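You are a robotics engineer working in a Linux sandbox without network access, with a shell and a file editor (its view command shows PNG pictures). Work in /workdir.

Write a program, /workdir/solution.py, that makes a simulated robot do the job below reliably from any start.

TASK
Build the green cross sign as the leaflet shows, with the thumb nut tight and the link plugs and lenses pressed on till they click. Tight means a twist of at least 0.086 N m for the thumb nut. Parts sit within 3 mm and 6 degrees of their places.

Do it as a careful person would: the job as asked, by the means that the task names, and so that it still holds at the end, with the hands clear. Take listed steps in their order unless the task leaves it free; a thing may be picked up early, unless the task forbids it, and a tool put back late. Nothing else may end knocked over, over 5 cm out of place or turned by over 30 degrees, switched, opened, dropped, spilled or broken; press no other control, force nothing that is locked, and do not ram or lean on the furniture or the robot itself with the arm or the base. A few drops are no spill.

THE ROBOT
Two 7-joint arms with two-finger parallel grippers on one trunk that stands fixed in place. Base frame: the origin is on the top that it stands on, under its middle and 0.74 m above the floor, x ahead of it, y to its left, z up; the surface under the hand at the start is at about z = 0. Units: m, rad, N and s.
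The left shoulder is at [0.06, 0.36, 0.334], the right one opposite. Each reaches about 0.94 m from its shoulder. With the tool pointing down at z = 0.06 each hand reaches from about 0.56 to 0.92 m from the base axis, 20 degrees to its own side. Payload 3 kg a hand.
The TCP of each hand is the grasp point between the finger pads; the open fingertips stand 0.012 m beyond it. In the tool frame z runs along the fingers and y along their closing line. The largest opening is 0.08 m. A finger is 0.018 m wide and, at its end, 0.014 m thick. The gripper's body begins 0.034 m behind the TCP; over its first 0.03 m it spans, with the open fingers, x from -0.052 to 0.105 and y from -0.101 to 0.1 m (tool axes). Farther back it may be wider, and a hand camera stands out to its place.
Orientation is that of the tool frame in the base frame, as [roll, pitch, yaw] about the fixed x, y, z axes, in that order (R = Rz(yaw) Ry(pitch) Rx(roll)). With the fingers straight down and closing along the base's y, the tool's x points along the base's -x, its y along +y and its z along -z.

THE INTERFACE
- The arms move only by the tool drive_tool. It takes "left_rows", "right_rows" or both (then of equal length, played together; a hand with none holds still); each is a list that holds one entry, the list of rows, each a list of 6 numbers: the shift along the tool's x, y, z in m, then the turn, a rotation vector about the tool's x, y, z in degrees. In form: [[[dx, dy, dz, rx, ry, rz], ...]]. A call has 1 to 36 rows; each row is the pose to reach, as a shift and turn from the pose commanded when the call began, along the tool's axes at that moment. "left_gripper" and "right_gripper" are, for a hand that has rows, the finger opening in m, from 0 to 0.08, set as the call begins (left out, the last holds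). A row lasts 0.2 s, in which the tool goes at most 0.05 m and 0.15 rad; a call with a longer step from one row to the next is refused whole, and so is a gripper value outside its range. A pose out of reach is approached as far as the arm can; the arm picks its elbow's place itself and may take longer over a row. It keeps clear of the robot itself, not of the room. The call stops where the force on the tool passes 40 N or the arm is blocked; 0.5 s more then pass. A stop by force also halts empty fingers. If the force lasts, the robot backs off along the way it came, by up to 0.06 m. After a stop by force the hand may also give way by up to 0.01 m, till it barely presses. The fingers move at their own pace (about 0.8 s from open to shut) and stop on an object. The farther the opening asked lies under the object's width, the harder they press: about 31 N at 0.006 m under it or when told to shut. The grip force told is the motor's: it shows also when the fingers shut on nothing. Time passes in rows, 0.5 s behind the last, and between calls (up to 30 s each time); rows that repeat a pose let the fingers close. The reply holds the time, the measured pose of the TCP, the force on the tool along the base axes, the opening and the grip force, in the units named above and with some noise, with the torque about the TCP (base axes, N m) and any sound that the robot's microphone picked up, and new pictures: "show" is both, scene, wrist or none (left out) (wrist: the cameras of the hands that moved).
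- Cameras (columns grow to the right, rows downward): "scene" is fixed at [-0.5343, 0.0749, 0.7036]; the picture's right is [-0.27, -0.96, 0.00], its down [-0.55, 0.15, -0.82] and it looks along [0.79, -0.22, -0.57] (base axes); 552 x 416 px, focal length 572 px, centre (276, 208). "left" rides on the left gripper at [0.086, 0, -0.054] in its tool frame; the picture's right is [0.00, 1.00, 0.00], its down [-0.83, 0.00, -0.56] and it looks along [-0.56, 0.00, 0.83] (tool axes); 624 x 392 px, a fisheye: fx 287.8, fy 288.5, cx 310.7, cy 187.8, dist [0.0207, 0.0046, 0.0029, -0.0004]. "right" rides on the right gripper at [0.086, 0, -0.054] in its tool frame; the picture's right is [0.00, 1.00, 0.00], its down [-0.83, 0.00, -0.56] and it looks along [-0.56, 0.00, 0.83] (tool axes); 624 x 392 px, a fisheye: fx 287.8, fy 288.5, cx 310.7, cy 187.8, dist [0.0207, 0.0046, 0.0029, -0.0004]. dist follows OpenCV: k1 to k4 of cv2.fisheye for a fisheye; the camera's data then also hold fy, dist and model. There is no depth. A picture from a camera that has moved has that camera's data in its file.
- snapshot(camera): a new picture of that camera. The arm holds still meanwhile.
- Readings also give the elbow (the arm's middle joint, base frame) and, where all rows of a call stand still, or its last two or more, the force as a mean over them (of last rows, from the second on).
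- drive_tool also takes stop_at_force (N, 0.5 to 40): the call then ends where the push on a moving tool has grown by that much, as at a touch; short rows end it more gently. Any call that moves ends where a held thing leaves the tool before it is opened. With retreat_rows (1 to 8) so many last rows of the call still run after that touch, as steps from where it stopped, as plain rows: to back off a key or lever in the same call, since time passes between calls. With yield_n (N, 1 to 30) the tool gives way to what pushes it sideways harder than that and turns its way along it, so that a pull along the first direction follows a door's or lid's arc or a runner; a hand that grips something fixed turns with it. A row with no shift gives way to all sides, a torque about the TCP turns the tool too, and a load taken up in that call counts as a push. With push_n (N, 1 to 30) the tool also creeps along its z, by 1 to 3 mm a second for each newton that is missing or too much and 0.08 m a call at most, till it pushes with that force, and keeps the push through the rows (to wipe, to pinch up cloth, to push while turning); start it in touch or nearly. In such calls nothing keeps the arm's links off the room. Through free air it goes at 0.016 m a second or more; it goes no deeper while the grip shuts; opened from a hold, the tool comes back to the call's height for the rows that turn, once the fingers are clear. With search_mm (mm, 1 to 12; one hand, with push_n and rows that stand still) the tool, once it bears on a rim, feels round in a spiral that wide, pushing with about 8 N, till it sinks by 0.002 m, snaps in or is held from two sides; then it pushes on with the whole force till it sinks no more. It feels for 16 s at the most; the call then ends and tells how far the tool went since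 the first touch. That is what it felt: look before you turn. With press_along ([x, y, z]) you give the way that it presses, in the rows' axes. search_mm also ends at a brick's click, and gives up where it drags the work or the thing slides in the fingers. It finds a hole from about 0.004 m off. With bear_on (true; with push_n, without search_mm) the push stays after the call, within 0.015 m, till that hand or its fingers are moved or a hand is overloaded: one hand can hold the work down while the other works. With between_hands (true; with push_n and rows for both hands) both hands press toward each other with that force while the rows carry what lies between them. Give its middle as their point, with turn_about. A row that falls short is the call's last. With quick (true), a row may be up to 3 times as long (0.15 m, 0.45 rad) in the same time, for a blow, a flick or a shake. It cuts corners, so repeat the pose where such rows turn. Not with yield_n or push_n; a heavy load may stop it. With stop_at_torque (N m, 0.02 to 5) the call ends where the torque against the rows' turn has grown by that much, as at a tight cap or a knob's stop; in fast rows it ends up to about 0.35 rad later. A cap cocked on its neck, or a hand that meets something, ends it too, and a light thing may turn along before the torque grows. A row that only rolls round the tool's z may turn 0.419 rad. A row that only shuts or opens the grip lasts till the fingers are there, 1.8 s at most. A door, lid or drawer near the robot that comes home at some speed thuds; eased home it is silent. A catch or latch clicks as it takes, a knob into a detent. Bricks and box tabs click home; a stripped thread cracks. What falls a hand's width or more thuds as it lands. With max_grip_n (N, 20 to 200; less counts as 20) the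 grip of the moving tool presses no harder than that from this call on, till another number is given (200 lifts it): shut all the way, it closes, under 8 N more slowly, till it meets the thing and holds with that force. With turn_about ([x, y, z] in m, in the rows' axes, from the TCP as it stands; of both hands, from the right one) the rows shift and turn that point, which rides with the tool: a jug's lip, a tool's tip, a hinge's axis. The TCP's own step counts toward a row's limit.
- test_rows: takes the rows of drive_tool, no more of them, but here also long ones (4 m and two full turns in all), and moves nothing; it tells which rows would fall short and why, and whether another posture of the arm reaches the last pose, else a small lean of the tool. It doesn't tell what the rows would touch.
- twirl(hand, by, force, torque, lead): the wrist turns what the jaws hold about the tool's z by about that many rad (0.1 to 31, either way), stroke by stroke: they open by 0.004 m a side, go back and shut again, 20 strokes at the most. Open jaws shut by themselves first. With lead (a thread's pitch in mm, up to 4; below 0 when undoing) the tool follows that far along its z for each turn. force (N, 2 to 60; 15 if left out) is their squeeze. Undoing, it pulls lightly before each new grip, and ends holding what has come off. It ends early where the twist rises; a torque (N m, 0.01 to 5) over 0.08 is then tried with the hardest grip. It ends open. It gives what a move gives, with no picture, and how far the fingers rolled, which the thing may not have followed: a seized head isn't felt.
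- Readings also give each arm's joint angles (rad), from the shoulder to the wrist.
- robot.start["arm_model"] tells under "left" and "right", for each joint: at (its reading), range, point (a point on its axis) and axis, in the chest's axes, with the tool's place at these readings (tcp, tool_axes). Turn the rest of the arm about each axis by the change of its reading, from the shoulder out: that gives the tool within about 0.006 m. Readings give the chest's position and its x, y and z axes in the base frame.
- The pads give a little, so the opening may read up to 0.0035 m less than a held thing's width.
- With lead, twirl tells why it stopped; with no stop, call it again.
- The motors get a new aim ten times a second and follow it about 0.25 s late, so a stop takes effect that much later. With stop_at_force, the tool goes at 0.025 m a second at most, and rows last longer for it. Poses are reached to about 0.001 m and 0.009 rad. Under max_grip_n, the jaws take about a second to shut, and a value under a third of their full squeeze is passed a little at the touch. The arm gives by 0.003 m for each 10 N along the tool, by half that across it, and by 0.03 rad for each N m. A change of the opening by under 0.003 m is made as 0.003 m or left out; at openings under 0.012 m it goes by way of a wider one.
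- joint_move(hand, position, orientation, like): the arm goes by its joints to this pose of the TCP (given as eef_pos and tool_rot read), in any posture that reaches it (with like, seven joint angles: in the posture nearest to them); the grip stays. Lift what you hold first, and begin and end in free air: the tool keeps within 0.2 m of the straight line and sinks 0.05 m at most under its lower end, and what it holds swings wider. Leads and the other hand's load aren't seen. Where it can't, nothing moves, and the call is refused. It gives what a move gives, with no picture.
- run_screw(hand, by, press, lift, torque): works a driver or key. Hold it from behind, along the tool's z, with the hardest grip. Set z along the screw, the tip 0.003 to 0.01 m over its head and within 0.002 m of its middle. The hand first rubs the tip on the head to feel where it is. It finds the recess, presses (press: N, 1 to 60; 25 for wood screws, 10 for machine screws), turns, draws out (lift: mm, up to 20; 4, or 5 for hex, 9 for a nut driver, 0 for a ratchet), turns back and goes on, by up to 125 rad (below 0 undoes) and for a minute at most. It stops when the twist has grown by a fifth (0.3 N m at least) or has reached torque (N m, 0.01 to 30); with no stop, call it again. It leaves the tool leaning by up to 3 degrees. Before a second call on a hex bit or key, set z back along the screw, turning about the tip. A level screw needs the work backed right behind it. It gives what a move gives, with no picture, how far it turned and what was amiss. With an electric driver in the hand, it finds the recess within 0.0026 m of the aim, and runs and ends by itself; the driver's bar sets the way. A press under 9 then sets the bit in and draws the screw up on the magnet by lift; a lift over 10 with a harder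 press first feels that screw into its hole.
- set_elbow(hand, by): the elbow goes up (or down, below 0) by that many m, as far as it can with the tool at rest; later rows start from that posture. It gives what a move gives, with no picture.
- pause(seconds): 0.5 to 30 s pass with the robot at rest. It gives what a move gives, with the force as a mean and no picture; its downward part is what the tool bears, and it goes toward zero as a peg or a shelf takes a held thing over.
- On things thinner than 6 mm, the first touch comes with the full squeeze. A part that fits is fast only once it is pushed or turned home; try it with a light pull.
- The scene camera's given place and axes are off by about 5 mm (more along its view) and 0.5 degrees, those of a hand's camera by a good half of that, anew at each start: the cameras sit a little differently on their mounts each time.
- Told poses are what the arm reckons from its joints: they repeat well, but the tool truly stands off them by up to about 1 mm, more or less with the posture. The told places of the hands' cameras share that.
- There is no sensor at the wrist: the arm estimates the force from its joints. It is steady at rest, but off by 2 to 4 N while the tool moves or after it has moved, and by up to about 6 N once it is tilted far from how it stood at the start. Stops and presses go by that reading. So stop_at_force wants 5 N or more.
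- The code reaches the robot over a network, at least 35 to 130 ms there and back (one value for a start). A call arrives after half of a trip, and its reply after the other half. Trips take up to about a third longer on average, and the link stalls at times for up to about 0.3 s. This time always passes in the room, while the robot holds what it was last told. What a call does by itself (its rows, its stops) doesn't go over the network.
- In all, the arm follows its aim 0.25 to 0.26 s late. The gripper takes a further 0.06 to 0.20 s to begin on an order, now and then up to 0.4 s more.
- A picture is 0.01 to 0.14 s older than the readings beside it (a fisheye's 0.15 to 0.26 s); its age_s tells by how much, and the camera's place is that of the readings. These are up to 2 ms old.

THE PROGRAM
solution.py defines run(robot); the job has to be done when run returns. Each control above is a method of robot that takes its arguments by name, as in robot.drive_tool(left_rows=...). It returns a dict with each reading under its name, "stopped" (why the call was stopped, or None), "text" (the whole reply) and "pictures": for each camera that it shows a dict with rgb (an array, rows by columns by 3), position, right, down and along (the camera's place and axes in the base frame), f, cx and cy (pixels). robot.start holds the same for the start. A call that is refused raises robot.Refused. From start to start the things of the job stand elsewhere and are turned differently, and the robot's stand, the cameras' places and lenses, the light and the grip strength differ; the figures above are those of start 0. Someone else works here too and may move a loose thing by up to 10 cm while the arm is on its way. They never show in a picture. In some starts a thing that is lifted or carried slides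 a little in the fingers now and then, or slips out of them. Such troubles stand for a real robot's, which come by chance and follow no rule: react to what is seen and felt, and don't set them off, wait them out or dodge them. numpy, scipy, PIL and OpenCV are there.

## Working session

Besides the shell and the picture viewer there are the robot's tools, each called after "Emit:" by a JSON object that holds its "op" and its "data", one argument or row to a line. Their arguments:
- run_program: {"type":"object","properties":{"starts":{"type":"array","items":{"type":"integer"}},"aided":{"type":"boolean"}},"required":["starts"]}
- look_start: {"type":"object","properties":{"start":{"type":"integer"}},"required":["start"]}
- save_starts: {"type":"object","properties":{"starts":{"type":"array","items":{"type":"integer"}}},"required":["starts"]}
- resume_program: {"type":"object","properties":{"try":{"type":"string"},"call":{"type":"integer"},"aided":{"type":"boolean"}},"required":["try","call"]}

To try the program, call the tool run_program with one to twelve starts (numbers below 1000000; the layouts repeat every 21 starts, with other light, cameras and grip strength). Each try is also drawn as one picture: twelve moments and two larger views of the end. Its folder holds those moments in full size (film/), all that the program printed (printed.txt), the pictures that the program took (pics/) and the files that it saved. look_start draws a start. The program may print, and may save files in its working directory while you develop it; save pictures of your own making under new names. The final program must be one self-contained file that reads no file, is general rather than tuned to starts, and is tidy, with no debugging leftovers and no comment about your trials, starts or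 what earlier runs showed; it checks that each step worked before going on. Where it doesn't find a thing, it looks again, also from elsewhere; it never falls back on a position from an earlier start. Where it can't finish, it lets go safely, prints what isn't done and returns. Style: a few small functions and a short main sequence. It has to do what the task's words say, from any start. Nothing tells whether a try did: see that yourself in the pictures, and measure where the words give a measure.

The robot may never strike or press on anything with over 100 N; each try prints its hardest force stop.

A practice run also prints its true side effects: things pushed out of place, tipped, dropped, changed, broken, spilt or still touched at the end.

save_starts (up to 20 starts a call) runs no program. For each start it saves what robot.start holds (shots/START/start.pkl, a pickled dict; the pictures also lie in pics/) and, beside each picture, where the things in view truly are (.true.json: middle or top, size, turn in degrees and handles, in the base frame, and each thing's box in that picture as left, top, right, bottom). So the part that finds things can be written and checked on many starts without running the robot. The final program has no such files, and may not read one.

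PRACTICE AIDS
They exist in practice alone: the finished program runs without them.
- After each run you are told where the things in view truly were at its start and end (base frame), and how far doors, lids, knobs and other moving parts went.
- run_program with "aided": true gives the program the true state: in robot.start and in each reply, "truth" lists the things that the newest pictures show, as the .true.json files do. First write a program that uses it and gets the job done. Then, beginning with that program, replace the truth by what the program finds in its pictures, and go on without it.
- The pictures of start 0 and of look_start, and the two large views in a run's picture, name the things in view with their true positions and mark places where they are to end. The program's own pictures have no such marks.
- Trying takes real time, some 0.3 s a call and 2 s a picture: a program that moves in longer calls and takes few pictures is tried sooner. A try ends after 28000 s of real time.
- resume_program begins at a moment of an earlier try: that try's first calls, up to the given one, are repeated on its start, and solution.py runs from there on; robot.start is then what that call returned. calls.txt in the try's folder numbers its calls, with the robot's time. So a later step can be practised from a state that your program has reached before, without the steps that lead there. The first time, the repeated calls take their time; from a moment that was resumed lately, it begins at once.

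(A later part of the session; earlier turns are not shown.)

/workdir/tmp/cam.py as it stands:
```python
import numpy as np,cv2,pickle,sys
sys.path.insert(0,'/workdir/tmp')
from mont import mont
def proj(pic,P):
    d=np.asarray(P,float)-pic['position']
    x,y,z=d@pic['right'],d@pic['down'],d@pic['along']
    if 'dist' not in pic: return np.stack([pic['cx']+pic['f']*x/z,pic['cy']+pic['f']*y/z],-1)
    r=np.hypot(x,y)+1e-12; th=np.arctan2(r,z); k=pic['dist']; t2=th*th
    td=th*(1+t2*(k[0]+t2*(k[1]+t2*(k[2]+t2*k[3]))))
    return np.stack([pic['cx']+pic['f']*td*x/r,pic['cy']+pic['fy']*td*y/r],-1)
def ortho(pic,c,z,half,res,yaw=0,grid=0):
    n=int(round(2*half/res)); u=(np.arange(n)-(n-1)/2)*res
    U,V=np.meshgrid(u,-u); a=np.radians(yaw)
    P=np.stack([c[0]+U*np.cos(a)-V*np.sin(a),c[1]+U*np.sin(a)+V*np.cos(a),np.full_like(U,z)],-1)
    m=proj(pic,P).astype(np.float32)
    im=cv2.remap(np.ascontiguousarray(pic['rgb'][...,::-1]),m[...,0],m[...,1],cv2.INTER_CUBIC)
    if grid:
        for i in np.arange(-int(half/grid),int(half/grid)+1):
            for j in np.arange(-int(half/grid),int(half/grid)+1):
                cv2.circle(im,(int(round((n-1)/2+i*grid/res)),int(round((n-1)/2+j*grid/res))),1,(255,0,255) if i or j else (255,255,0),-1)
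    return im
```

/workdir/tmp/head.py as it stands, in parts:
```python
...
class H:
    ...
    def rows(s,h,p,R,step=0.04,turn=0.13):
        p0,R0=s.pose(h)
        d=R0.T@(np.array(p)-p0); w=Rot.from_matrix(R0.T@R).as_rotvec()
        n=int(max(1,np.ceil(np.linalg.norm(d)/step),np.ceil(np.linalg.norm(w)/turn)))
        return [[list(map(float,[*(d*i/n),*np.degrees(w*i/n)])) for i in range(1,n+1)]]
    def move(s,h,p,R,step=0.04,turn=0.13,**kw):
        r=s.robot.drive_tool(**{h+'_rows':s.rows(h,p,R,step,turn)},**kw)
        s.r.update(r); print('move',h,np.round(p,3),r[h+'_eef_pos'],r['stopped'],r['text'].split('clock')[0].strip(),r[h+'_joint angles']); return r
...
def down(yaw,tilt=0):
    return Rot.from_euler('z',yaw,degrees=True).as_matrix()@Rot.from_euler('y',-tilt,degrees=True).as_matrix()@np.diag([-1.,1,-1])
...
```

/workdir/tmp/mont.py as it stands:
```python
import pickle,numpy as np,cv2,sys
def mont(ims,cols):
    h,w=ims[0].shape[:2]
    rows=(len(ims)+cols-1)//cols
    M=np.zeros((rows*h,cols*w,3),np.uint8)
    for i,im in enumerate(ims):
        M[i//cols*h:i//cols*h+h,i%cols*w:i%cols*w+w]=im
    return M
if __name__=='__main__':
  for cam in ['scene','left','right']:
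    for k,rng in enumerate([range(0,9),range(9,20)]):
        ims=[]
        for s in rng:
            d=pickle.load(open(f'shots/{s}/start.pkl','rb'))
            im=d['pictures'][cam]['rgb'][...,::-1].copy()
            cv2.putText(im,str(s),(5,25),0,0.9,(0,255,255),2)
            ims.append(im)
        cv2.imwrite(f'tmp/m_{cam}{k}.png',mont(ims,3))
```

View /workdir/tmp/a.png

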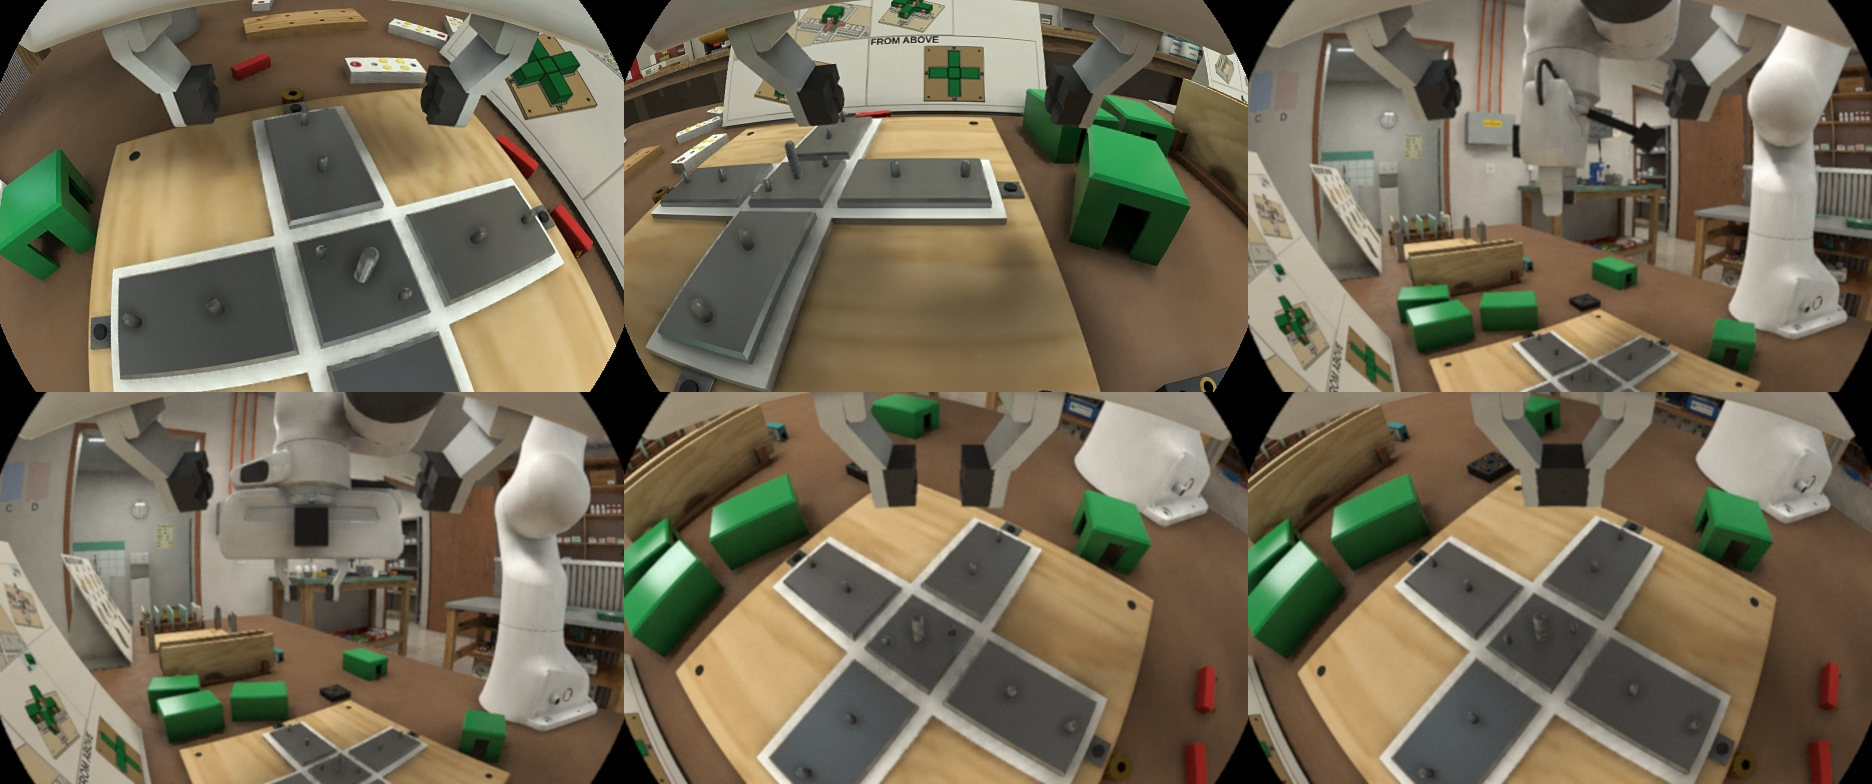

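```bash
cd /workdir; cat > tmp/fit0.py <<'E'
from cam import *
from scipy.spatial.transform import Rotation as Rot
from scipy.optimize import least_squares
from scipy.ndimage import map_coordinates, gaussian_filter
def Rz(a): return Rot.from_euler('z',a).as_matrix()
def rect(cx,cy,sx,sy,z): return [[cx+i*sx/2,cy+j*sy/2,z] for i,j in((1,1),(1,-1),(-1,-1),(-1,1))]
def ring(cx,cy,d,z,n=16): return [[cx+d/2*np.cos(a),cy+d/2*np.sin(a),z] for a in np.arange(n)*2*np.pi/n]
def corrected(pic,c):
    R=np.stack([pic['right'],pic['down'],pic['along']],1); R=Rot.from_matrix(R).as_matrix()
    R2=R@Rot.from_rotvec(c[3:6]).as_matrix()
    return dict(pic,position=pic['position']+R@c[:3],right=R2[:,0],down=R2[:,1],along=R2[:,2])
def outline(pic,V,gap=4):
    d=V-pic['position']; a=d.mean(0); a/=np.linalg.norm(a); u=np.cross(a,[.3,.5,.81]);u/=np.linalg.norm(u); v=np.cross(a,u)
    q=np.stack([d@u,d@v],1)/(d@a)[:,None]
    h=cv2.convexHull((q*1000).astype(np.float32),returnPoints=False).ravel()
    px=proj(pic,V); I=[];J=[];S=[]
    for i,j in zip(h,np.roll(h,-1)):
        n=max(1,int(np.linalg.norm(px[i]-px[j])/gap))
        I+=[i]*n;J+=[j]*n;S+=list((np.arange(n)+.5)/n)
    I,J,S=np.array(I),np.array(J),np.array(S)[:,None]
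    P=V[I]*(1-S)+V[J]*S; p=proj(pic,P); t=proj(pic,P+(V[J]-V[I])*1e-3)-p; t/=np.linalg.norm(t,axis=1)[:,None]+1e-15
    n=np.stack([t[:,1],-t[:,0]],1); n*=np.sign(((p-proj(pic,P+(V.mean(0)-P)*1e-3))*n).sum(1))[:,None]
    return I,J,S,p,n
def search(ch,p,n,R,thr=4):
    s=np.arange(-R-1,R+1.01,0.5); q=p[:,None]+n[:,None]*s[None,:,None]
    pr=map_coordinates(ch,[q[...,1],q[...,0]],order=1,cval=np.nan)
    g=pr[:,:-2]-pr[:,2:]; s=s[1:-1]; ok=np.isfinite(g).all(1); g=np.nan_to_num(g)
    k=np.argmax(g*np.exp(-0.5*(s/R)**2),1); ok&=(k>0)&(k<len(s)-1); k=np.clip(k,1,len(s)-2); r=np.arange(len(p))
    a,b,c=g[r,k-1],g[r,k],g[r,k+1]; off=s[k]+0.5*np.clip(0.5*(a-c)/np.minimum(a-2*b+c,-1e-9),-1,1)
    return p+n*off[:,None], ok&(b>thr)
def fit(scene,x0,sig,radii,verbose=True):
    x=np.array(x0,float); cache={}
    for R in radii:
        obs=[]
        for k,(pic,solids) in enumerate(scene(x)):
            for m,(V,w) in enumerate(solids):
                if (k,w) not in cache: cache[k,w]=gaussian_filter(pic['rgb']@np.array(w,float),0.8)
                I,J,S,p,n=outline(pic,V); q,ok=search(cache[k,w],p,n,R); obs.append((k,m,I[ok],J[ok],S[ok],q[ok],n[ok]))
        def res(x):
            sc=scene(x); out=[]
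            for k,m,I,J,S,q,n in obs:
                V=sc[k][1][m][0]; out.append(((proj(sc[k][0],V[I]*(1-S)+V[J]*S)-q)*n).sum(1))
            return np.concatenate(out)
        r=res(x); Jm=np.stack([(res(x+np.eye(len(x))[i]*1e-6)-r)/1e-6 for i in range(len(x))],1); dx=np.zeros(len(x))
        for it in range(10):
            e=r+Jm@dx; w=1/(1+(e/max(0.4,R/4))**2)**2
            A=Jm.T@(Jm*w[:,None])+np.diag(1/np.array(sig)**2); dx=-np.linalg.solve(A,Jm.T@(w*r)+(x-x0)/np.array(sig)**2)
        x=x+dx
        if verbose: print(R,len(r),'med',np.median(abs(e)).round(3),'inl',(abs(e)<0.7).mean().round(2))
    return x,np.sqrt(np.diag(np.linalg.inv(A)))
def draw(pic,solids,k=2):
    im=cv2.resize(pic['rgb'][...,::-1],None,fx=k,fy=k,interpolation=cv2.INTER_CUBIC)
    for V,w in solids:
        for p in outline(pic,V,3)[3]: cv2.circle(im,tuple(np.round(((p+.5)*k-.5)*16).astype(int).tolist()),10,(255,0,255),-1,cv2.LINE_AA,4)
    return im
DARK=(-.33,-.33,-.33)
E
cat > tmp/v.py <<'E'
from fit0 import *
P=pickle.load(open('runs/005_start7/pics.pkl','rb'))
idx=[0,1,2,3,4,5,6,9,10,11,12,13,14]
names='x y yaw z0 z1 z2 ch w L c zs sx ds'.split()
g0=[0.344,-0.183,np.radians(45),0.016,0.020,0.022,0.0015,0.048,0.078,0.070,0.012,0.115,0.008]
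def scene(x):
    bx,by,yaw,z0,z1,z2,ch,w,L,c,zs,sx,ds=x[:13]
    def pad(cx,l): return np.array(rect(cx,0,l,w,z0)+rect(cx,0,l,w,z1)+rect(cx,0,l-2*ch,w-2*ch,z2))
    S=[pad(0,w)]+[pad(c,L)@Rz(k*np.pi/2).T for k in range(4)]+[np.array(ring(sx,sx,ds,zs))@Rz(k*np.pi/2).T for k in range(4)]
    S=[(V@Rz(yaw).T+[bx,by,0],DARK) for V in S]
    out=[]
    for n,i in enumerate(idx):
        p=corrected(P[i],x[13:19] if i<7 else x[19:25])
        if len(x)>25: p=corrected(p,x[25+6*n:31+6*n])
        out.append((p,S))
    return out
x,s=fit(scene,g0+[0]*12,[1,1,1]+[1e-6]*10+[.003]*12,[10,10,6,4])
x,s=fit(scene,x,[1,1,1]+[1e-3]*10+[.003]*12,[4,3,2,2,2])
print(dict(zip(names,np.round(x*1000,2).tolist()))); print(np.round(x[13:]*1000,2))
x,s=fit(scene,list(x)+[0]*6*len(idx),[1,1,1]+[1e-3]*10+[.003]*12+[.0005,.0005,.0005,.002,.002,.002]*len(idx),[2,2,2])
print(dict(zip(names,np.round(x*1000,2).tolist()))); print(np.round(x[13:]*1000,2).reshape(-1,6))
sc=scene(x); pickle.dump(([s[0] for s in sc],x),open('tmp/base7.pkl','wb'))
cv2.imwrite('tmp/a.png',draw(*sc[6],3)[::-1,::-1][300:,:1300])
E
time python3 tmp/v.py
```

```text
10 2687 med 1.457 inl 0.27
10 3197 med 1.249 inl 0.35
6 2980 med 0.978 inl 0.41
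4 2862 med 0.825 inl 0.45
4 2880 med 0.452 inl 0.64
3 2771 med 0.397 inl 0.67
2 2688 med 0.391 inl 0.67
2 2671 med 0.398 inl 0.68
2 2657 med 0.382 inl 0.7
{'x': 349.61, 'y': -181.01, 'yaw': 781.23, 'z0': 15.63, 'z1': 19.52, 'z2': 21.61, 'ch': 2.18, 'w': 46.65, 'L': 76.51, 'c': 70.39, 'zs': 12.0, 'sx': 114.88, 'ds': 7.84}
[ 2.83 -0.27  2.06 -8.43  7.03 -0.14  1.19 -3.7   1.97  3.71 -5.17  3.71]
2 2648 med 0.18 inl 0.87
2 2658 med 0.184 inl 0.87
2 2654 med 0.183 inl 0.86
{'x': 349.53, 'y': -180.99, 'yaw': 781.59, 'z0': 15.88, 'z1': 19.36, 'z2': 21.22, 'ch': 1.78, 'w': 46.57, 'L': 76.42, 'c': 70.16, 'zs': 11.92, 'sx': 115.02, 'ds': 7.69}
[[ 3.2   0.2   2.78 -6.18  5.    0.76]
 [ 0.7  -4.07  2.03  4.95 -3.83  3.81]
 [-0.08  0.05 -0.19  0.3  -0.99  2.61]
 [ 0.09  0.06  0.3   0.26  0.54 -2.09]
 [ 0.25  0.1  -0.1  -0.12  0.15  0.76]
 [-0.04  0.    0.03  0.04 -0.14 -1.54]
 [-0.04  0.02 -0.05  0.3   0.13  0.13]
 [-0.23 -0.25 -0.36  0.01  0.11 -1.37]
 [ 0.06  0.04  0.39  0.21 -0.7   1.91]
 [-0.11 -0.43  0.01  1.54 -0.39 -1.37]
 [-0.08 -0.17 -0.01  0.01 -0.16  0.98]
 [ 0.18 -0.35 -0.51  1.16  1.37 -0.29]
 [ 0.08  0.55  0.32 -0.68  0.53  1.48]
 [ 0.15 -0.05  0.19 -0.39 -0.19  0.28]
 [-0.23  0.44  0.01 -1.08 -0.57 -1.03]]
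real	0m4.948s
user	0m5.933s
sys	0m0.199s
```

View /workdir/tmp/a.png

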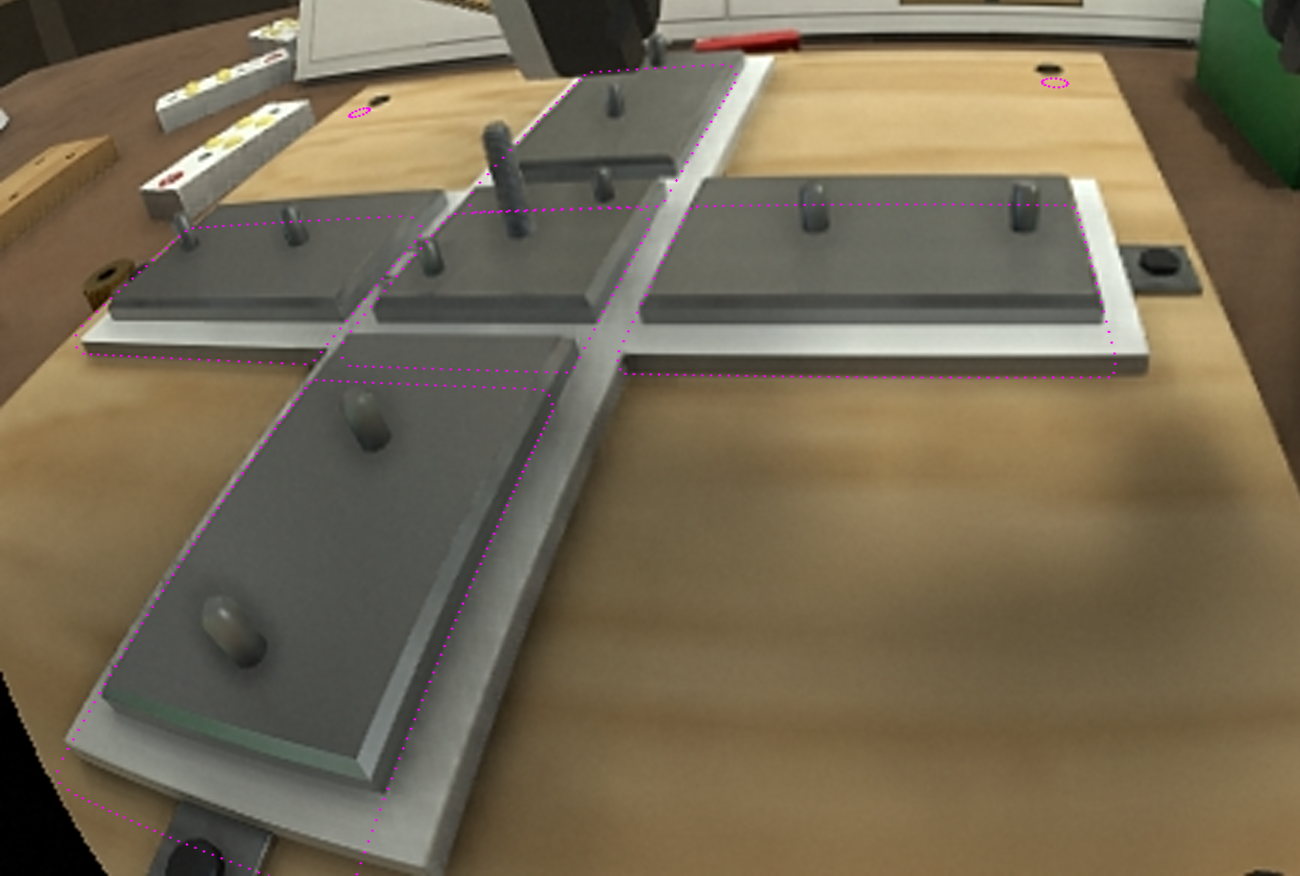

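```bash
cd /workdir; cat > tmp/v2.py <<'E'
from fit0 import *
pics,xb=pickle.load(open('tmp/base7.pkl','rb'))
bx,by,yaw,z0,z1,z2,ch,w,L,c,zs,sx,ds=xb[:13]
def pad(cx,l): return np.array(rect(cx,0,l,w,z0)+rect(cx,0,l,w,z1)+rect(cx,0,l-2*ch,w-2*ch,z2))
W=lambda V:np.array(V)@Rz(yaw).T+[bx,by,0]
S=[pad(0,w)]+[pad(c,L)@Rz(k*np.pi/2).T for k in range(4)]+[np.array(ring(sx,sx,ds,zs))@Rz(k*np.pi/2).T for k in range(4)]
S=[(W(V),DARK) for V in S]
R=np.stack([pics[6][k] for k in('right','down','along')],1)
x0=list(R.T@(Rz(yaw)@[-0.008,0.002,-0.005]))+[0,0,0]
x,s=fit(lambda x:[(corrected(pics[6],x),S)],x0,[.01]*6,[15,12,10,8,6,4,3,2,2],False); print(x)
pics[6]=corrected(pics[6],x)
pins=[ring(0,0,.006,.0215)+ring(0,0,.006,.0445)+ring(0,0,.004,.046)]+[ring(a*.0135,-a*.0135,.004,.0215)+ring(a*.0135,-a*.0135,.004,.026)+ring(a*.0135,-a*.0135,.002,.028) for a in(1,-1)]
pins+=[np.array(ring(r,0,.0045,.0215)+ring(r,0,.0045,.028)+ring(r,0,.002,.030))@Rz(k*np.pi/2).T for k in range(4) for r in(.0595,.0975)]
pins+=[rect(0,0,.232,.062,.016),rect(0,0,.062,.232,.016),rect(0,0,.27,.27,.012)]
cv2.imwrite('tmp/a.png',draw(pics[6],S+[(W(p),0) for p in pins],3)[::-1,::-1][300:,:1500])
E
time python3 tmp/v2.py
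```

```text
[ 0.00035413 -0.00814899 -0.01037651 -0.00307652 -0.00097329  0.00317169]
real	0m0.736s
user	0m0.821s
sys	0m0.068s
```

View /workdir/tmp/a.png

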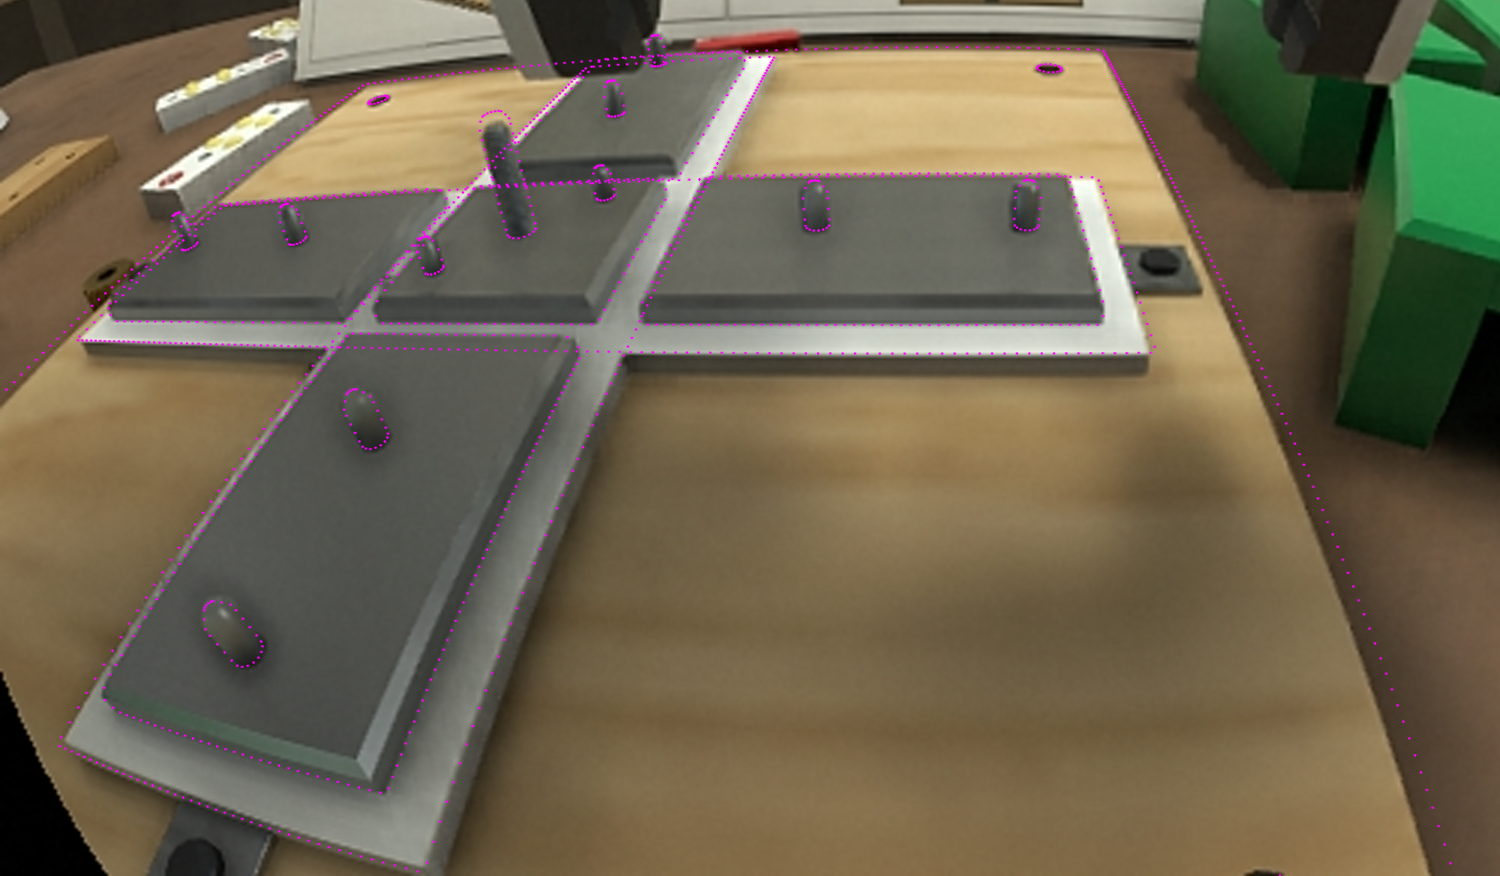

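```bash
cd /workdir; cat > tmp/kin0.py <<'E'
import numpy as np,pickle
from scipy.spatial.transform import Rotation as Rot
def unit(v): return v/np.linalg.norm(v,axis=-1,keepdims=True)
class Kin:
    def __init__(s,start,hand):
        m=start['arm_model'][hand]; chest=np.array(start['chest position'])
        s.at=np.array(m['at']); s.lim=np.array(m['range']); s.pt=np.array(m['point'])+chest; s.ax=unit(np.array(m['axis']))
        s.T0=np.eye(4); s.T0[:3,:3]=Rot.from_matrix(np.array(m['tool_axes']).T).as_matrix(); s.T0[:3,3]=m['tcp']+chest
        s.K=np.cross(np.eye(3),s.ax[:,None,:])
        P,A=s.pt,s.ax; up=np.array([0,0,1.]); ua=unit(P[2]-P[1]); fa=A[4]*np.sign(A[4]@(P[4]-P[3])); tz=s.T0[:3,2]
        tool=lambda *p:s.T0[:3,:3]@p+s.T0[:3,3]
        caps=[(0,P[0]-.28*up,P[0]-.22*up,.075),(0,P[0]+[-.08,.02,-.29],P[0]+[-.08,-.02,-.29],.075),
              (1,P[0]-.18*up,P[0]-.12*up,.06),(1,P[0]-.1*up-.03*A[1],P[0]-.07*A[1],.06),(1,P[0]-.07*A[1],P[0]+.07*A[1],.06),
              (2,P[0]+.07*A[1],P[0]+.1*ua+.03*A[1],.06),(2,P[0]+.12*ua,P[0]+.25*ua,.06),
              (3,P[2]-.06*ua+.02*A[3],P[3]+.06*A[3],.055),(3,P[3]-.06*A[3],P[3]+.06*A[3],.055),
              (4,P[3]-.06*A[3],P[4]-.3*fa-.01*A[3],.055),(4,P[4]-.3*fa,P[4]-.2*fa,.056),
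              (5,P[4]-.18*fa+.03*A[5],P[4]+.085*A[5],.045),(5,P[4]+.08*A[5],P[4],.05),
              (6,P[6]-.035*tz,P[6]+.06*tz,.047),
              (7,tool(0,-.075,-.065),tool(0,.075,-.065),.033),(7,tool(.04,0,-.08),tool(.09,0,-.065),.022),(7,tool(0,0,-.125),tool(0,.065,-.125),.025)]
        L=[];C=[];R=[]
        for l,a,b,r in caps:
            for t in np.linspace(0,1,int(np.linalg.norm(b-a)/(r*.8))+2): L.append(l);C.append(a+(b-a)*t);R.append(r)
        s.L,s.C,s.R=np.array(L),np.array(C),np.array(R)
    def links(s,q):
        q=np.atleast_2d(q); d=(q-s.at)[...,None,None]; R=np.eye(3)+np.sin(d)*s.K+(1-np.cos(d))*(s.K@s.K)
        E=np.tile(np.eye(4),(len(q),8,1,1)); E[:,1:,:3,:3]=R; E[:,1:,:3,3]=s.pt-(R@s.pt[...,None])[...,0]
        for i in range(1,8): E[:,i]=E[:,i-1]@E[:,i]
        return E
    def balls(s,q):
        E=s.links(q)[:,s.L]; return (E[...,:3,:3]@s.C[...,None])[...,0]+E[...,:3,3]
E
cat > tmp/v.py <<'E'
from cam import *
from kin0 import *
ims=[]
for s in (12,2,16,1):
    d=pickle.load(open(f'shots/{s}/start.pkl','rb')); pic=d['pictures']['scene']; k=1.6
    im=cv2.resize(pic['rgb'][...,::-1],None,fx=k,fy=k,interpolation=cv2.INTER_CUBIC)
    def dr(C,R,col):
        m=np.zeros(im.shape[:2],np.uint8)
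        for c,r in zip(C,R):
            z=(c-pic['position'])@pic['along']
            cv2.circle(m,tuple((proj(pic,c)*k).astype(int).tolist()),int(k*r*pic['f']/z),255,-1)
        cv2.drawContours(im,cv2.findContours(m,cv2.RETR_LIST,1)[0],-1,col,1)
    for h in('left','right'):
        K=Kin(d,h); dr(K.balls(d[h+'_joint angles'])[0],K.R,(255,0,255))
    for z in np.arange(0,1.01,.1): dr([np.array([0,0,z])],[.02],(0,255,255))
    ims.append(im)
cv2.imwrite('tmp/a.png',mont(ims,2))
E
python3 tmp/v.py
```

```text
(no output)
```

View /workdir/tmp/a.png

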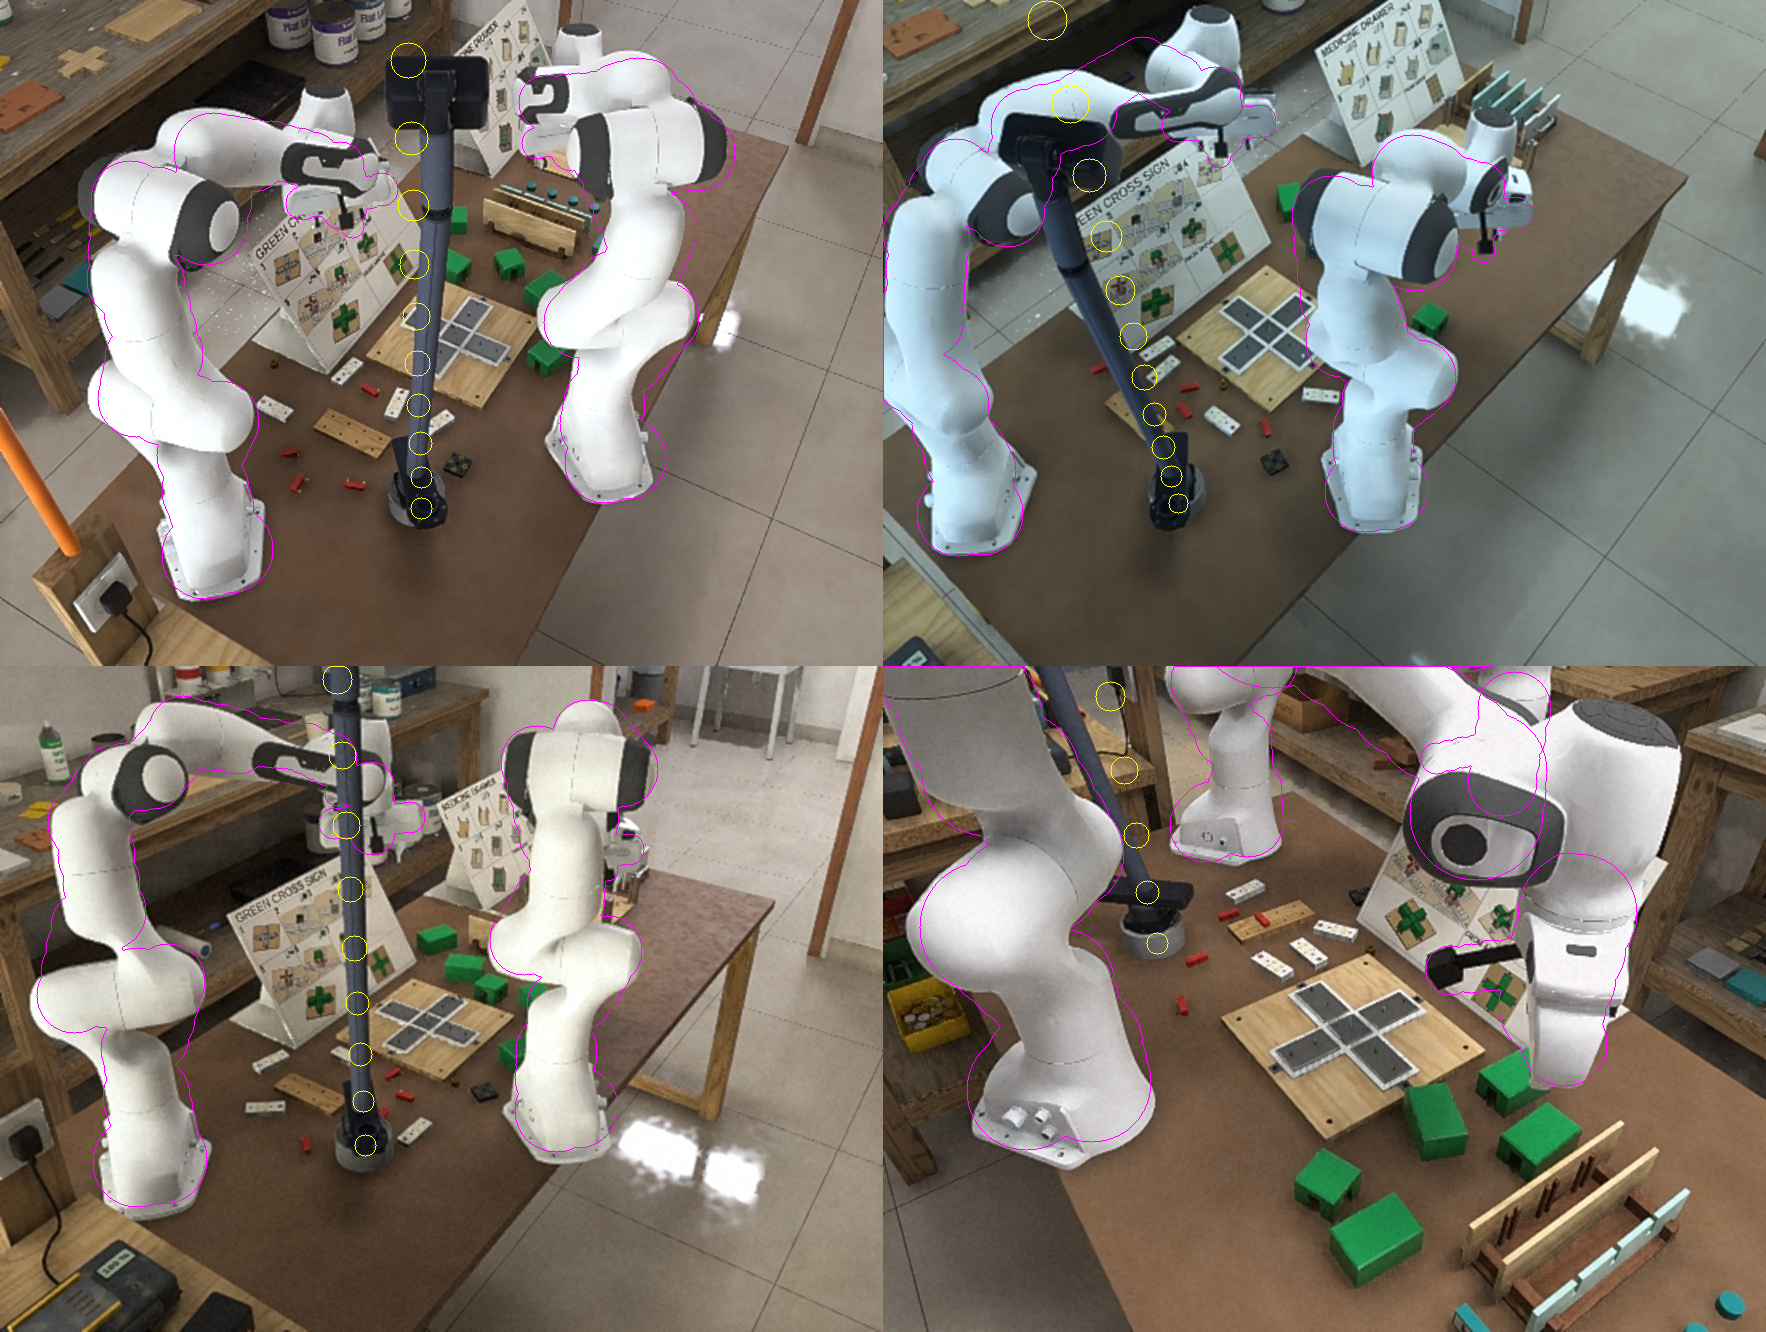

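```bash
cd /workdir; python3 - <<'E'
s=open('tmp/kin0.py').read()
s=s.replace("(5,P[4]-.18*fa+.03*A[5],P[4]+.085*A[5],.045),(5,P[4]+.08*A[5],P[4],.05),","(5,P[4]-.2*fa-.03*A[5],P[4]-.13*fa-.08*A[5],.04),(5,P[4]-.13*fa-.08*A[5],P[4]-.09*A[5],.037),(5,P[4]-.08*A[5],P[4],.05),")
s=s.replace("(6,P[6]-.035*tz,P[6]+.06*tz,.047),","(6,P[6]-.035*tz,P[6]-.15*tz,.048),")
s+='''
    def ik(s,T,q,it=60):
        q=np.array(np.atleast_2d(q),float)
        for _ in range(it):
            E=s.links(q); X=E[:,7]@s.T0
            e=np.concatenate([T[...,:3,3]-X[:,:3,3],.3*Rot.from_matrix(T[...,:3,:3]@X[:,:3,:3].transpose(0,2,1)).as_rotvec()],1)
            if abs(e).max()<1e-5: break
            a=(E[:,1:,:3,:3]@s.ax[...,None])[...,0]; p=(E[:,1:,:3,:3]@s.pt[...,None])[...,0]+E[:,1:,:3,3]
            J=np.concatenate([np.cross(a,X[:,None,:3,3]-p),.3*a],2)
            dq=(J@np.linalg.solve(J.transpose(0,2,1)@J+1e-4*np.eye(6),e[...,None]))[...,0]
            q=np.clip(q+dq*np.minimum(1,.4/(abs(dq).max(1,keepdims=True)+1e-9)),s.lim[:,0],s.lim[:,1])
        return q,np.linalg.norm(e,axis=1)<1e-3
def mk(p,R):
    T=np.eye(4);T[:3,:3]=R;T[:3,3]=p;return T
'''
open('tmp/kin0.py','w').write(s)
E
cat tmp/head.py tmp/kin0.py > solution.py; cat >> solution.py <<'E'
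import time
def run(robot):
    h=H(robot); K={a:Kin(robot.start,a) for a in('left','right')}
    def jm(a,p,R,seed=None):
        kw={}
        if seed is not None:
            q,ok=K[a].ik(mk(p,R),seed); kw['like']=q[0].tolist(); print('want',q[0].round(3),ok)
        t=h.r['clock']; t0=time.time()
        try: r=robot.joint_move(hand=a,position=list(map(float,p)),orientation=Rot.from_matrix(R).as_euler('xyz').tolist(),**kw)
        except robot.Refused as e: print('REFUSED',p,e); return
        h.r.update(r); print('jm',a,p,r[a+'_eef_pos'],r[a+'_tool_rot'],r[a+'_joint angles'],r['stopped'],r['text'].split('clock')[0],round(r['clock']-t,1),round(time.time()-t0,1))
    def test(a,p,R):
        r=robot.test_rows(**{a+'_rows':h.rows(a,p,R,1,5)}); print('   test',p,r['text'][30:170])
    h.move('left',[0.5,0.0,0.38],down(0))
    jm('left',[0.4,0.4,0.4],down(0),[0,-.5,0,2.4,0,1,0])
    for a in (90,180,0):
        for z in (0.01,0.15):
            jm('right',[0.19,0.0,0.2],down(a),[1.2,0,0,2.6,0,.5,0])
            h.move('right',[0.19,0,z+0.03],down(a))
            test('right',[0.0,0,z+0.03],down(a))
            h.move('right',[0.19,0,0.2],down(a))
    jm('right',[0.35,-0.18,0.08],down(0),[1.2,0.3,-1,2.6,0,.5,0])
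    jm('right',[0.35,-0.18,0.08],down(0),[-0.5,0.3,1,2.6,0,.5,0])
    jm('right',[0.35,-0.18,0.08],down(0),[0.55,0.,0,2.6,0,.5,0])
    jm('right',[0.35,-0.18,0.08],down(170),[0.55,0.,0,2.6,0,.5,-2])
    jm('right',[0.35,-0.18,0.08],down(-50),[0.55,0.,0,2.6,0,.5,1])
    jm('right',[0.35,-0.17,0.08],down(-50),[0.55,0.,0,2.6,0,.5,1])
    jm('right',[0.35,-0.6,0.3],down(-50),[-.55,0.,0,2.6,0,.5,1])
    for a in (-90,-180,0):
        jm('left',[0.19,0.0,0.25],down(a),[1.2,0,0,2.6,0,.5,np.radians(a+70)])
        h.move('left',[0.19,0,0.04],down(a))
        test('left',[0.0,0,0.04],down(a))
        h.move('left',[0.19,0,0.12],down(a))
        h.move('left',[0.3,-0.15,0.07],down(a-45))
        test('left',[0.06,-0.36,0.07],down(a-45))
E
```

```text
(no output)
```

Emit:
{"op": "run_program", "data": {
  "starts": [7],
  "aided": true
}}

```text
start 7: the program ran to its end; ended at 81 s after 51 calls; force stops 0; side effects: none; picture: runs/006_start7/film.png
truly, at the start (base frame, m): driver block middle [0.385, -0.397, 0.006], turned 40.0 degrees; light module middle [0.063, 0.144, 0.006], turned 122.0 degrees; light module middle [0.341, 0.208, 0.006], turned 107.0 degrees; light module middle [0.301, 0.139, 0.006], turned -179.0 degrees; light module middle [0.299, 0.017, 0.006], turned 37.0 degrees; thumb nut middle [0.258, -0.07, 0.007], turned -42.0 degrees; square lens middle [0.181, -0.242, 0.021], turned -24.0 degrees; link plug middle [0.188, -0.039, 0.006], turned 72.0 degrees; long lens middle [0.493, -0.314, 0.021], turned 19.0 degrees; link plug middle [0.148, -0.086, 0.006], turned 48.0 degrees; long lens middle [0.334, -0.518, 0.021], turned -47.0 degrees; link plug middle [0.426, -0.026, 0.006], turned -22.0 degrees; long lens middle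 [0.573, -0.241, 0.021], turned 49.0 degrees; link plug middle [0.473, -0.078, 0.006], turned 149.0 degrees; long lens middle [0.635, -0.293, 0.021], turned 32.0 degrees; sign leaflet middle [0.551, 0.021, 0.133], turned -45.0 degrees
truly, at the end (base frame, m): driver block middle [0.385, -0.397, 0.006], turned 40.0 degrees; light module middle [0.063, 0.144, 0.006], turned 122.0 degrees; light module middle [0.341, 0.208, 0.006], turned 107.0 degrees; light module middle [0.301, 0.139, 0.006], turned -179.0 degrees; light module middle [0.299, 0.017, 0.006], turned 37.0 degrees; thumb nut middle [0.258, -0.07, 0.007], turned -42.0 degrees; square lens middle [0.181, -0.242, 0.021], turned -24.0 degrees; link plug middle [0.188, -0.039, 0.006], turned 72.0 degrees; long lens middle [0.493, -0.314, 0.021], turned 19.0 degrees; long lens middle [0.334, -0.518, 0.021], turned -47.0 degrees; link plug middle [0.426, -0.026, 0.006], turned -22.0 degrees; long lens middle [0.573, -0.241, 0.021], turned 49.0 degrees; link plug middle [0.473, -0.078, 0.006], turned 149.0 degrees; long lens middle [0.635, -0.293, 0.021], turned 32.0 degrees; plug block middle [0.174, 0.082, 0.006], turned -45.0 degrees; sign leaflet middle [0.551, 0.021, 0.133], turned -45.0 degrees
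.01   2.705  0.005  0.822 -0.35 ] [ True]
jm left [0.19, 0.0, 0.25] [0.1907, 0.0001, 0.25] [-3.138, -0.002, 1.574] [1.19, -0.386, 0.031, 2.704, 0.019, 0.826, -0.36] None  3.5 2.2
move left [0.19 0.   0.04] [0.19, 0.0001, 0.0402] None  [1.192, 0.267, 0.017, 2.745, -0.072, 0.127, -0.295]
   test [0.0, 0, 0.04] w 1 (row 1: the arm would meet the robot's body; short by 0.135 m and 0.0 rad; no clear posture reaches the last pose from here)
move left [0.19 0.   0.12] [0.1901, -0.0003, 0.1198] None  [1.145, -0.024, 0.08, 2.782, 0.01, 0.387, -0.353]
move left [ 0.3  -0.15  0.07] [0.3003, -0.1503, 0.07] None  [1.016, 0.489, 0.108, 2.157, -0.101, 0.503, -1.159]
   test [0.06, -0.36, 0.07] w 1 (row 1: the arm would meet the other arm; short by 0.181 m and 0.0 rad; no clear posture reaches the last pose from here)
want [ 1.214 -0.386  0.01   2.705  0.005  0.822 -1.921] [ True]
jm left [0.19, 0.0, 0.25] [0.1903, 0.0003, 0.2498] [3.138, -0.003, 0.0] [1.201, -0.389, 0.024, 2.709, 0.009, 0.817, -1.925] None  2.3 1.4
move left [0.19 0.   0.04] [0.1894, 0.0011, 0.0403] None  [1.183, 0.264, 0.028, 2.745, -0.063, 0.134, -1.869]
   test [0.0, 0, 0.04] w 1 (row 1: the arm would meet the robot's body; short by 0.086 m and 0.0 rad; no clear posture reaches the last pose from here)
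move left [0.19 0.   0.12] [0.1898, -0.0002, 0.1195] None  [1.138, -0.024, 0.089, 2.782, 0.017, 0.384, -1.93]
move left [ 0.3  -0.15  0.07] [0.3004, -0.1503, 0.0704] None  [1.021, 0.487, 0.103, 2.155, -0.108, 0.508, -2.726]
   test [0.06, -0.36, 0.07] w 1 (row 1: the arm would meet the robot's body; short by 0.206 m and 0.0 rad; no clear posture reaches the last pose from here)
want [ 1.214 -0.386  0.01   2.706  0.005  0.822  1.22 ] [ True]
jm left [0.19, 0.0, 0.25] [0.1903, 0.0007, 0.2504] [3.141, -0.003, -3.14] [1.169, -0.389, 0.054, 2.707, 0.033, 0.826, 1.197] None  6.2 3.8
move left [0.19 0.   0.04] [0.1903, -0.0007, 0.0399] None  [1.15, 0.269, 0.047, 2.74, -0.112, 0.133, 1.307]
   test [0.0, 0, 0.04] w 1 (row 1: the arm would meet the robot's body; short by 0.131 m and 0.0 rad; no clear posture reaches the last pose from here)
move left [0.19 0.   0.12] [0.1899, 0.0003, 0.1199] None  [1.098, -0.026, 0.127, 2.786, 0.003, 0.38, 1.222]
move left [ 0.3  -0.15  0.07] [0.3007, -0.1506, 0.0695] None  [0.995, 0.492, 0.127, 2.152, -0.115, 0.508, 0.417]
   test [0.06, -0.36, 0.07] w 1 (row 1: the arm would meet the robot's body; short by 0.208 m and 0.0 rad; no clear posture reaches the last pose from here)
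```

```bash
cd /workdir; grep -v '^move' runs/006_start7/printed.txt | head -34 | cut -c1-200
```

```text
want [-0.041 -0.692 -0.061  2.532 -0.04   1.301 -0.078] [ True]
jm left [0.4, 0.4, 0.4] [0.4007, 0.3997, 0.4] [-3.142, -0.004, -3.138] [-0.04, -0.688, -0.061, 2.527, -0.04, 1.304, -0.073] None  2.7 1.7
want [ 1.21  -0.272  0.015  2.756  0.007  0.657 -0.352] [ True]
jm right [0.19, 0.0, 0.2] [0.19, -0.0002, 0.1996] [-3.142, 0.004, -1.574] [1.175, -0.272, 0.054, 2.758, 0.024, 0.653, -0.361] None  3.3 2.1
   test [0.0, 0, 0.04] ow 1 (row 1: the arm would meet the robot's body; short by 0.135 m and 0.0 rad; no clear posture reaches the last pose from here)
want [ 1.21  -0.272  0.015  2.756  0.007  0.657 -0.352] [ True]
jm right [0.19, 0.0, 0.2] [0.1901, 0.0003, 0.2002] [3.138, -0.002, -1.574] [1.185, -0.271, 0.042, 2.752, 0.023, 0.661, -0.361] None  0.8 0.5
   test [0.0, 0, 0.18] ow 1 (row 1: the arm would meet the robot's body; short by 0.093 m and 0.0 rad; no clear posture reaches the last pose from here)
want [ 1.324 -0.273 -0.107  2.756 -0.047  0.658 -1.883] [ True]
jm right [0.19, 0.0, 0.2] [0.1897, -0.0003, 0.2] [3.14, 0.0, -0.002] [1.321, -0.272, -0.103, 2.754, -0.045, 0.661, -1.881] None  2.8 2.0
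   test [0.0, 0, 0.04] ow 1 (row 1: the arm would meet the robot's body; short by 0.086 m and 0.0 rad; no clear posture reaches the last pose from here)
want [ 1.324 -0.273 -0.107  2.756 -0.047  0.658 -1.883] [ True]
jm right [0.19, 0.0, 0.2] [0.1897, 0.0006, 0.1998] [-3.14, -0.002, 0.0] [1.281, -0.271, -0.059, 2.756, -0.026, 0.654, -1.897] None  0.8 0.6
   test [0.0, 0, 0.18] ow 1 (row 1: the arm would meet the robot's body; short by 0.043 m and 0.0 rad; no clear posture reaches the last pose from here)
want [ 1.155 -0.272  0.074  2.756  0.032  0.658  1.2  ] [ True]
jm right [0.19, 0.0, 0.2] [0.1903, 0.0001, 0.1999] [3.14, -0.002, 3.138] [1.141, -0.272, 0.087, 2.756, 0.042, 0.656, 1.196] None  4.9 3.1
   test [0.0, 0, 0.04] ow 1 (row 1: the arm would meet the robot's body; short by 0.131 m and 0.0 rad; no clear posture reaches the last pose from here)
want [ 1.155 -0.272  0.074  2.756  0.032  0.658  1.2  ] [ True]
jm right [0.19, 0.0, 0.2] [0.1897, -0.0001, 0.2004] [-3.141, -0.003, 3.138] [1.169, -0.272, 0.058, 2.754, 0.031, 0.661, 1.204] None  0.9 0.5
   test [0.0, 0, 0.18] ow 1 (row 1: the arm would meet the robot's body; short by 0.097 m and 0.0 rad; no clear posture reaches the last pose from here)
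want [ 1.604  0.08  -0.965  2.89   0.31   0.216  0.338] [ True]
jm right [0.35, -0.18, 0.08] [0.3501, -0.1807, 0.08] [3.138, -0.002, -3.138] [1.52, 0.07, -0.892, 2.892, 0.283, 0.213, 0.349] None  2.4 1.8
want [-0.52   0.083  0.986  2.889 -0.328  0.217  0.785] [ True]
jm right [0.35, -0.18, 0.08] [0.3501, -0.1804, 0.08] [-3.14, -0.007, 3.14] [-0.452, 0.075, 0.932, 2.889, -0.265, 0.222, 0.74] None  4.1 2.7
want [ 5.470e-01  4.000e-02  8.000e-03  2.899e+00 -1.000e-03  2.030e-01
  5.560e-01] [ True]
jm right [0.35, -0.18, 0.08] [0.3499, -0.18, 0.08] [-3.138, 0.0, -3.141] [0.489, 0.04, 0.063, 2.897, -0.023, 0.206, 0.574] None  2.4 1.8
want [ 5.530e-01  4.000e-02  2.000e-03  2.899e+00 -0.000e+00  2.030e-01
 -2.412e+00] [ True]
jm right [0.35, -0.18, 0.08] [0.3502, -0.1799, 0.0795] [-3.141, 0.003, -0.176] [0.478, 0.042, 0.075, 2.896, -0.005, 0.206, -2.407] None  4.8 3.0
want [ 5.510e-01  4.000e-02  4.000e-03  2.899e+00 -1.000e-03  2.030e-01
  1.428e+00] [ True]
jm right [0.35, -0.18, 0.08] [0.3504, -0.1802, 0.08] [-3.14, 0.0, 2.269] [0.682, 0.04, -0.12, 2.897, 0.021, 0.208, 1.412] None  5.9 3.7
want [ 0.563  0.05   0.016  2.883 -0.004  0.209  1.455] [ True]
```

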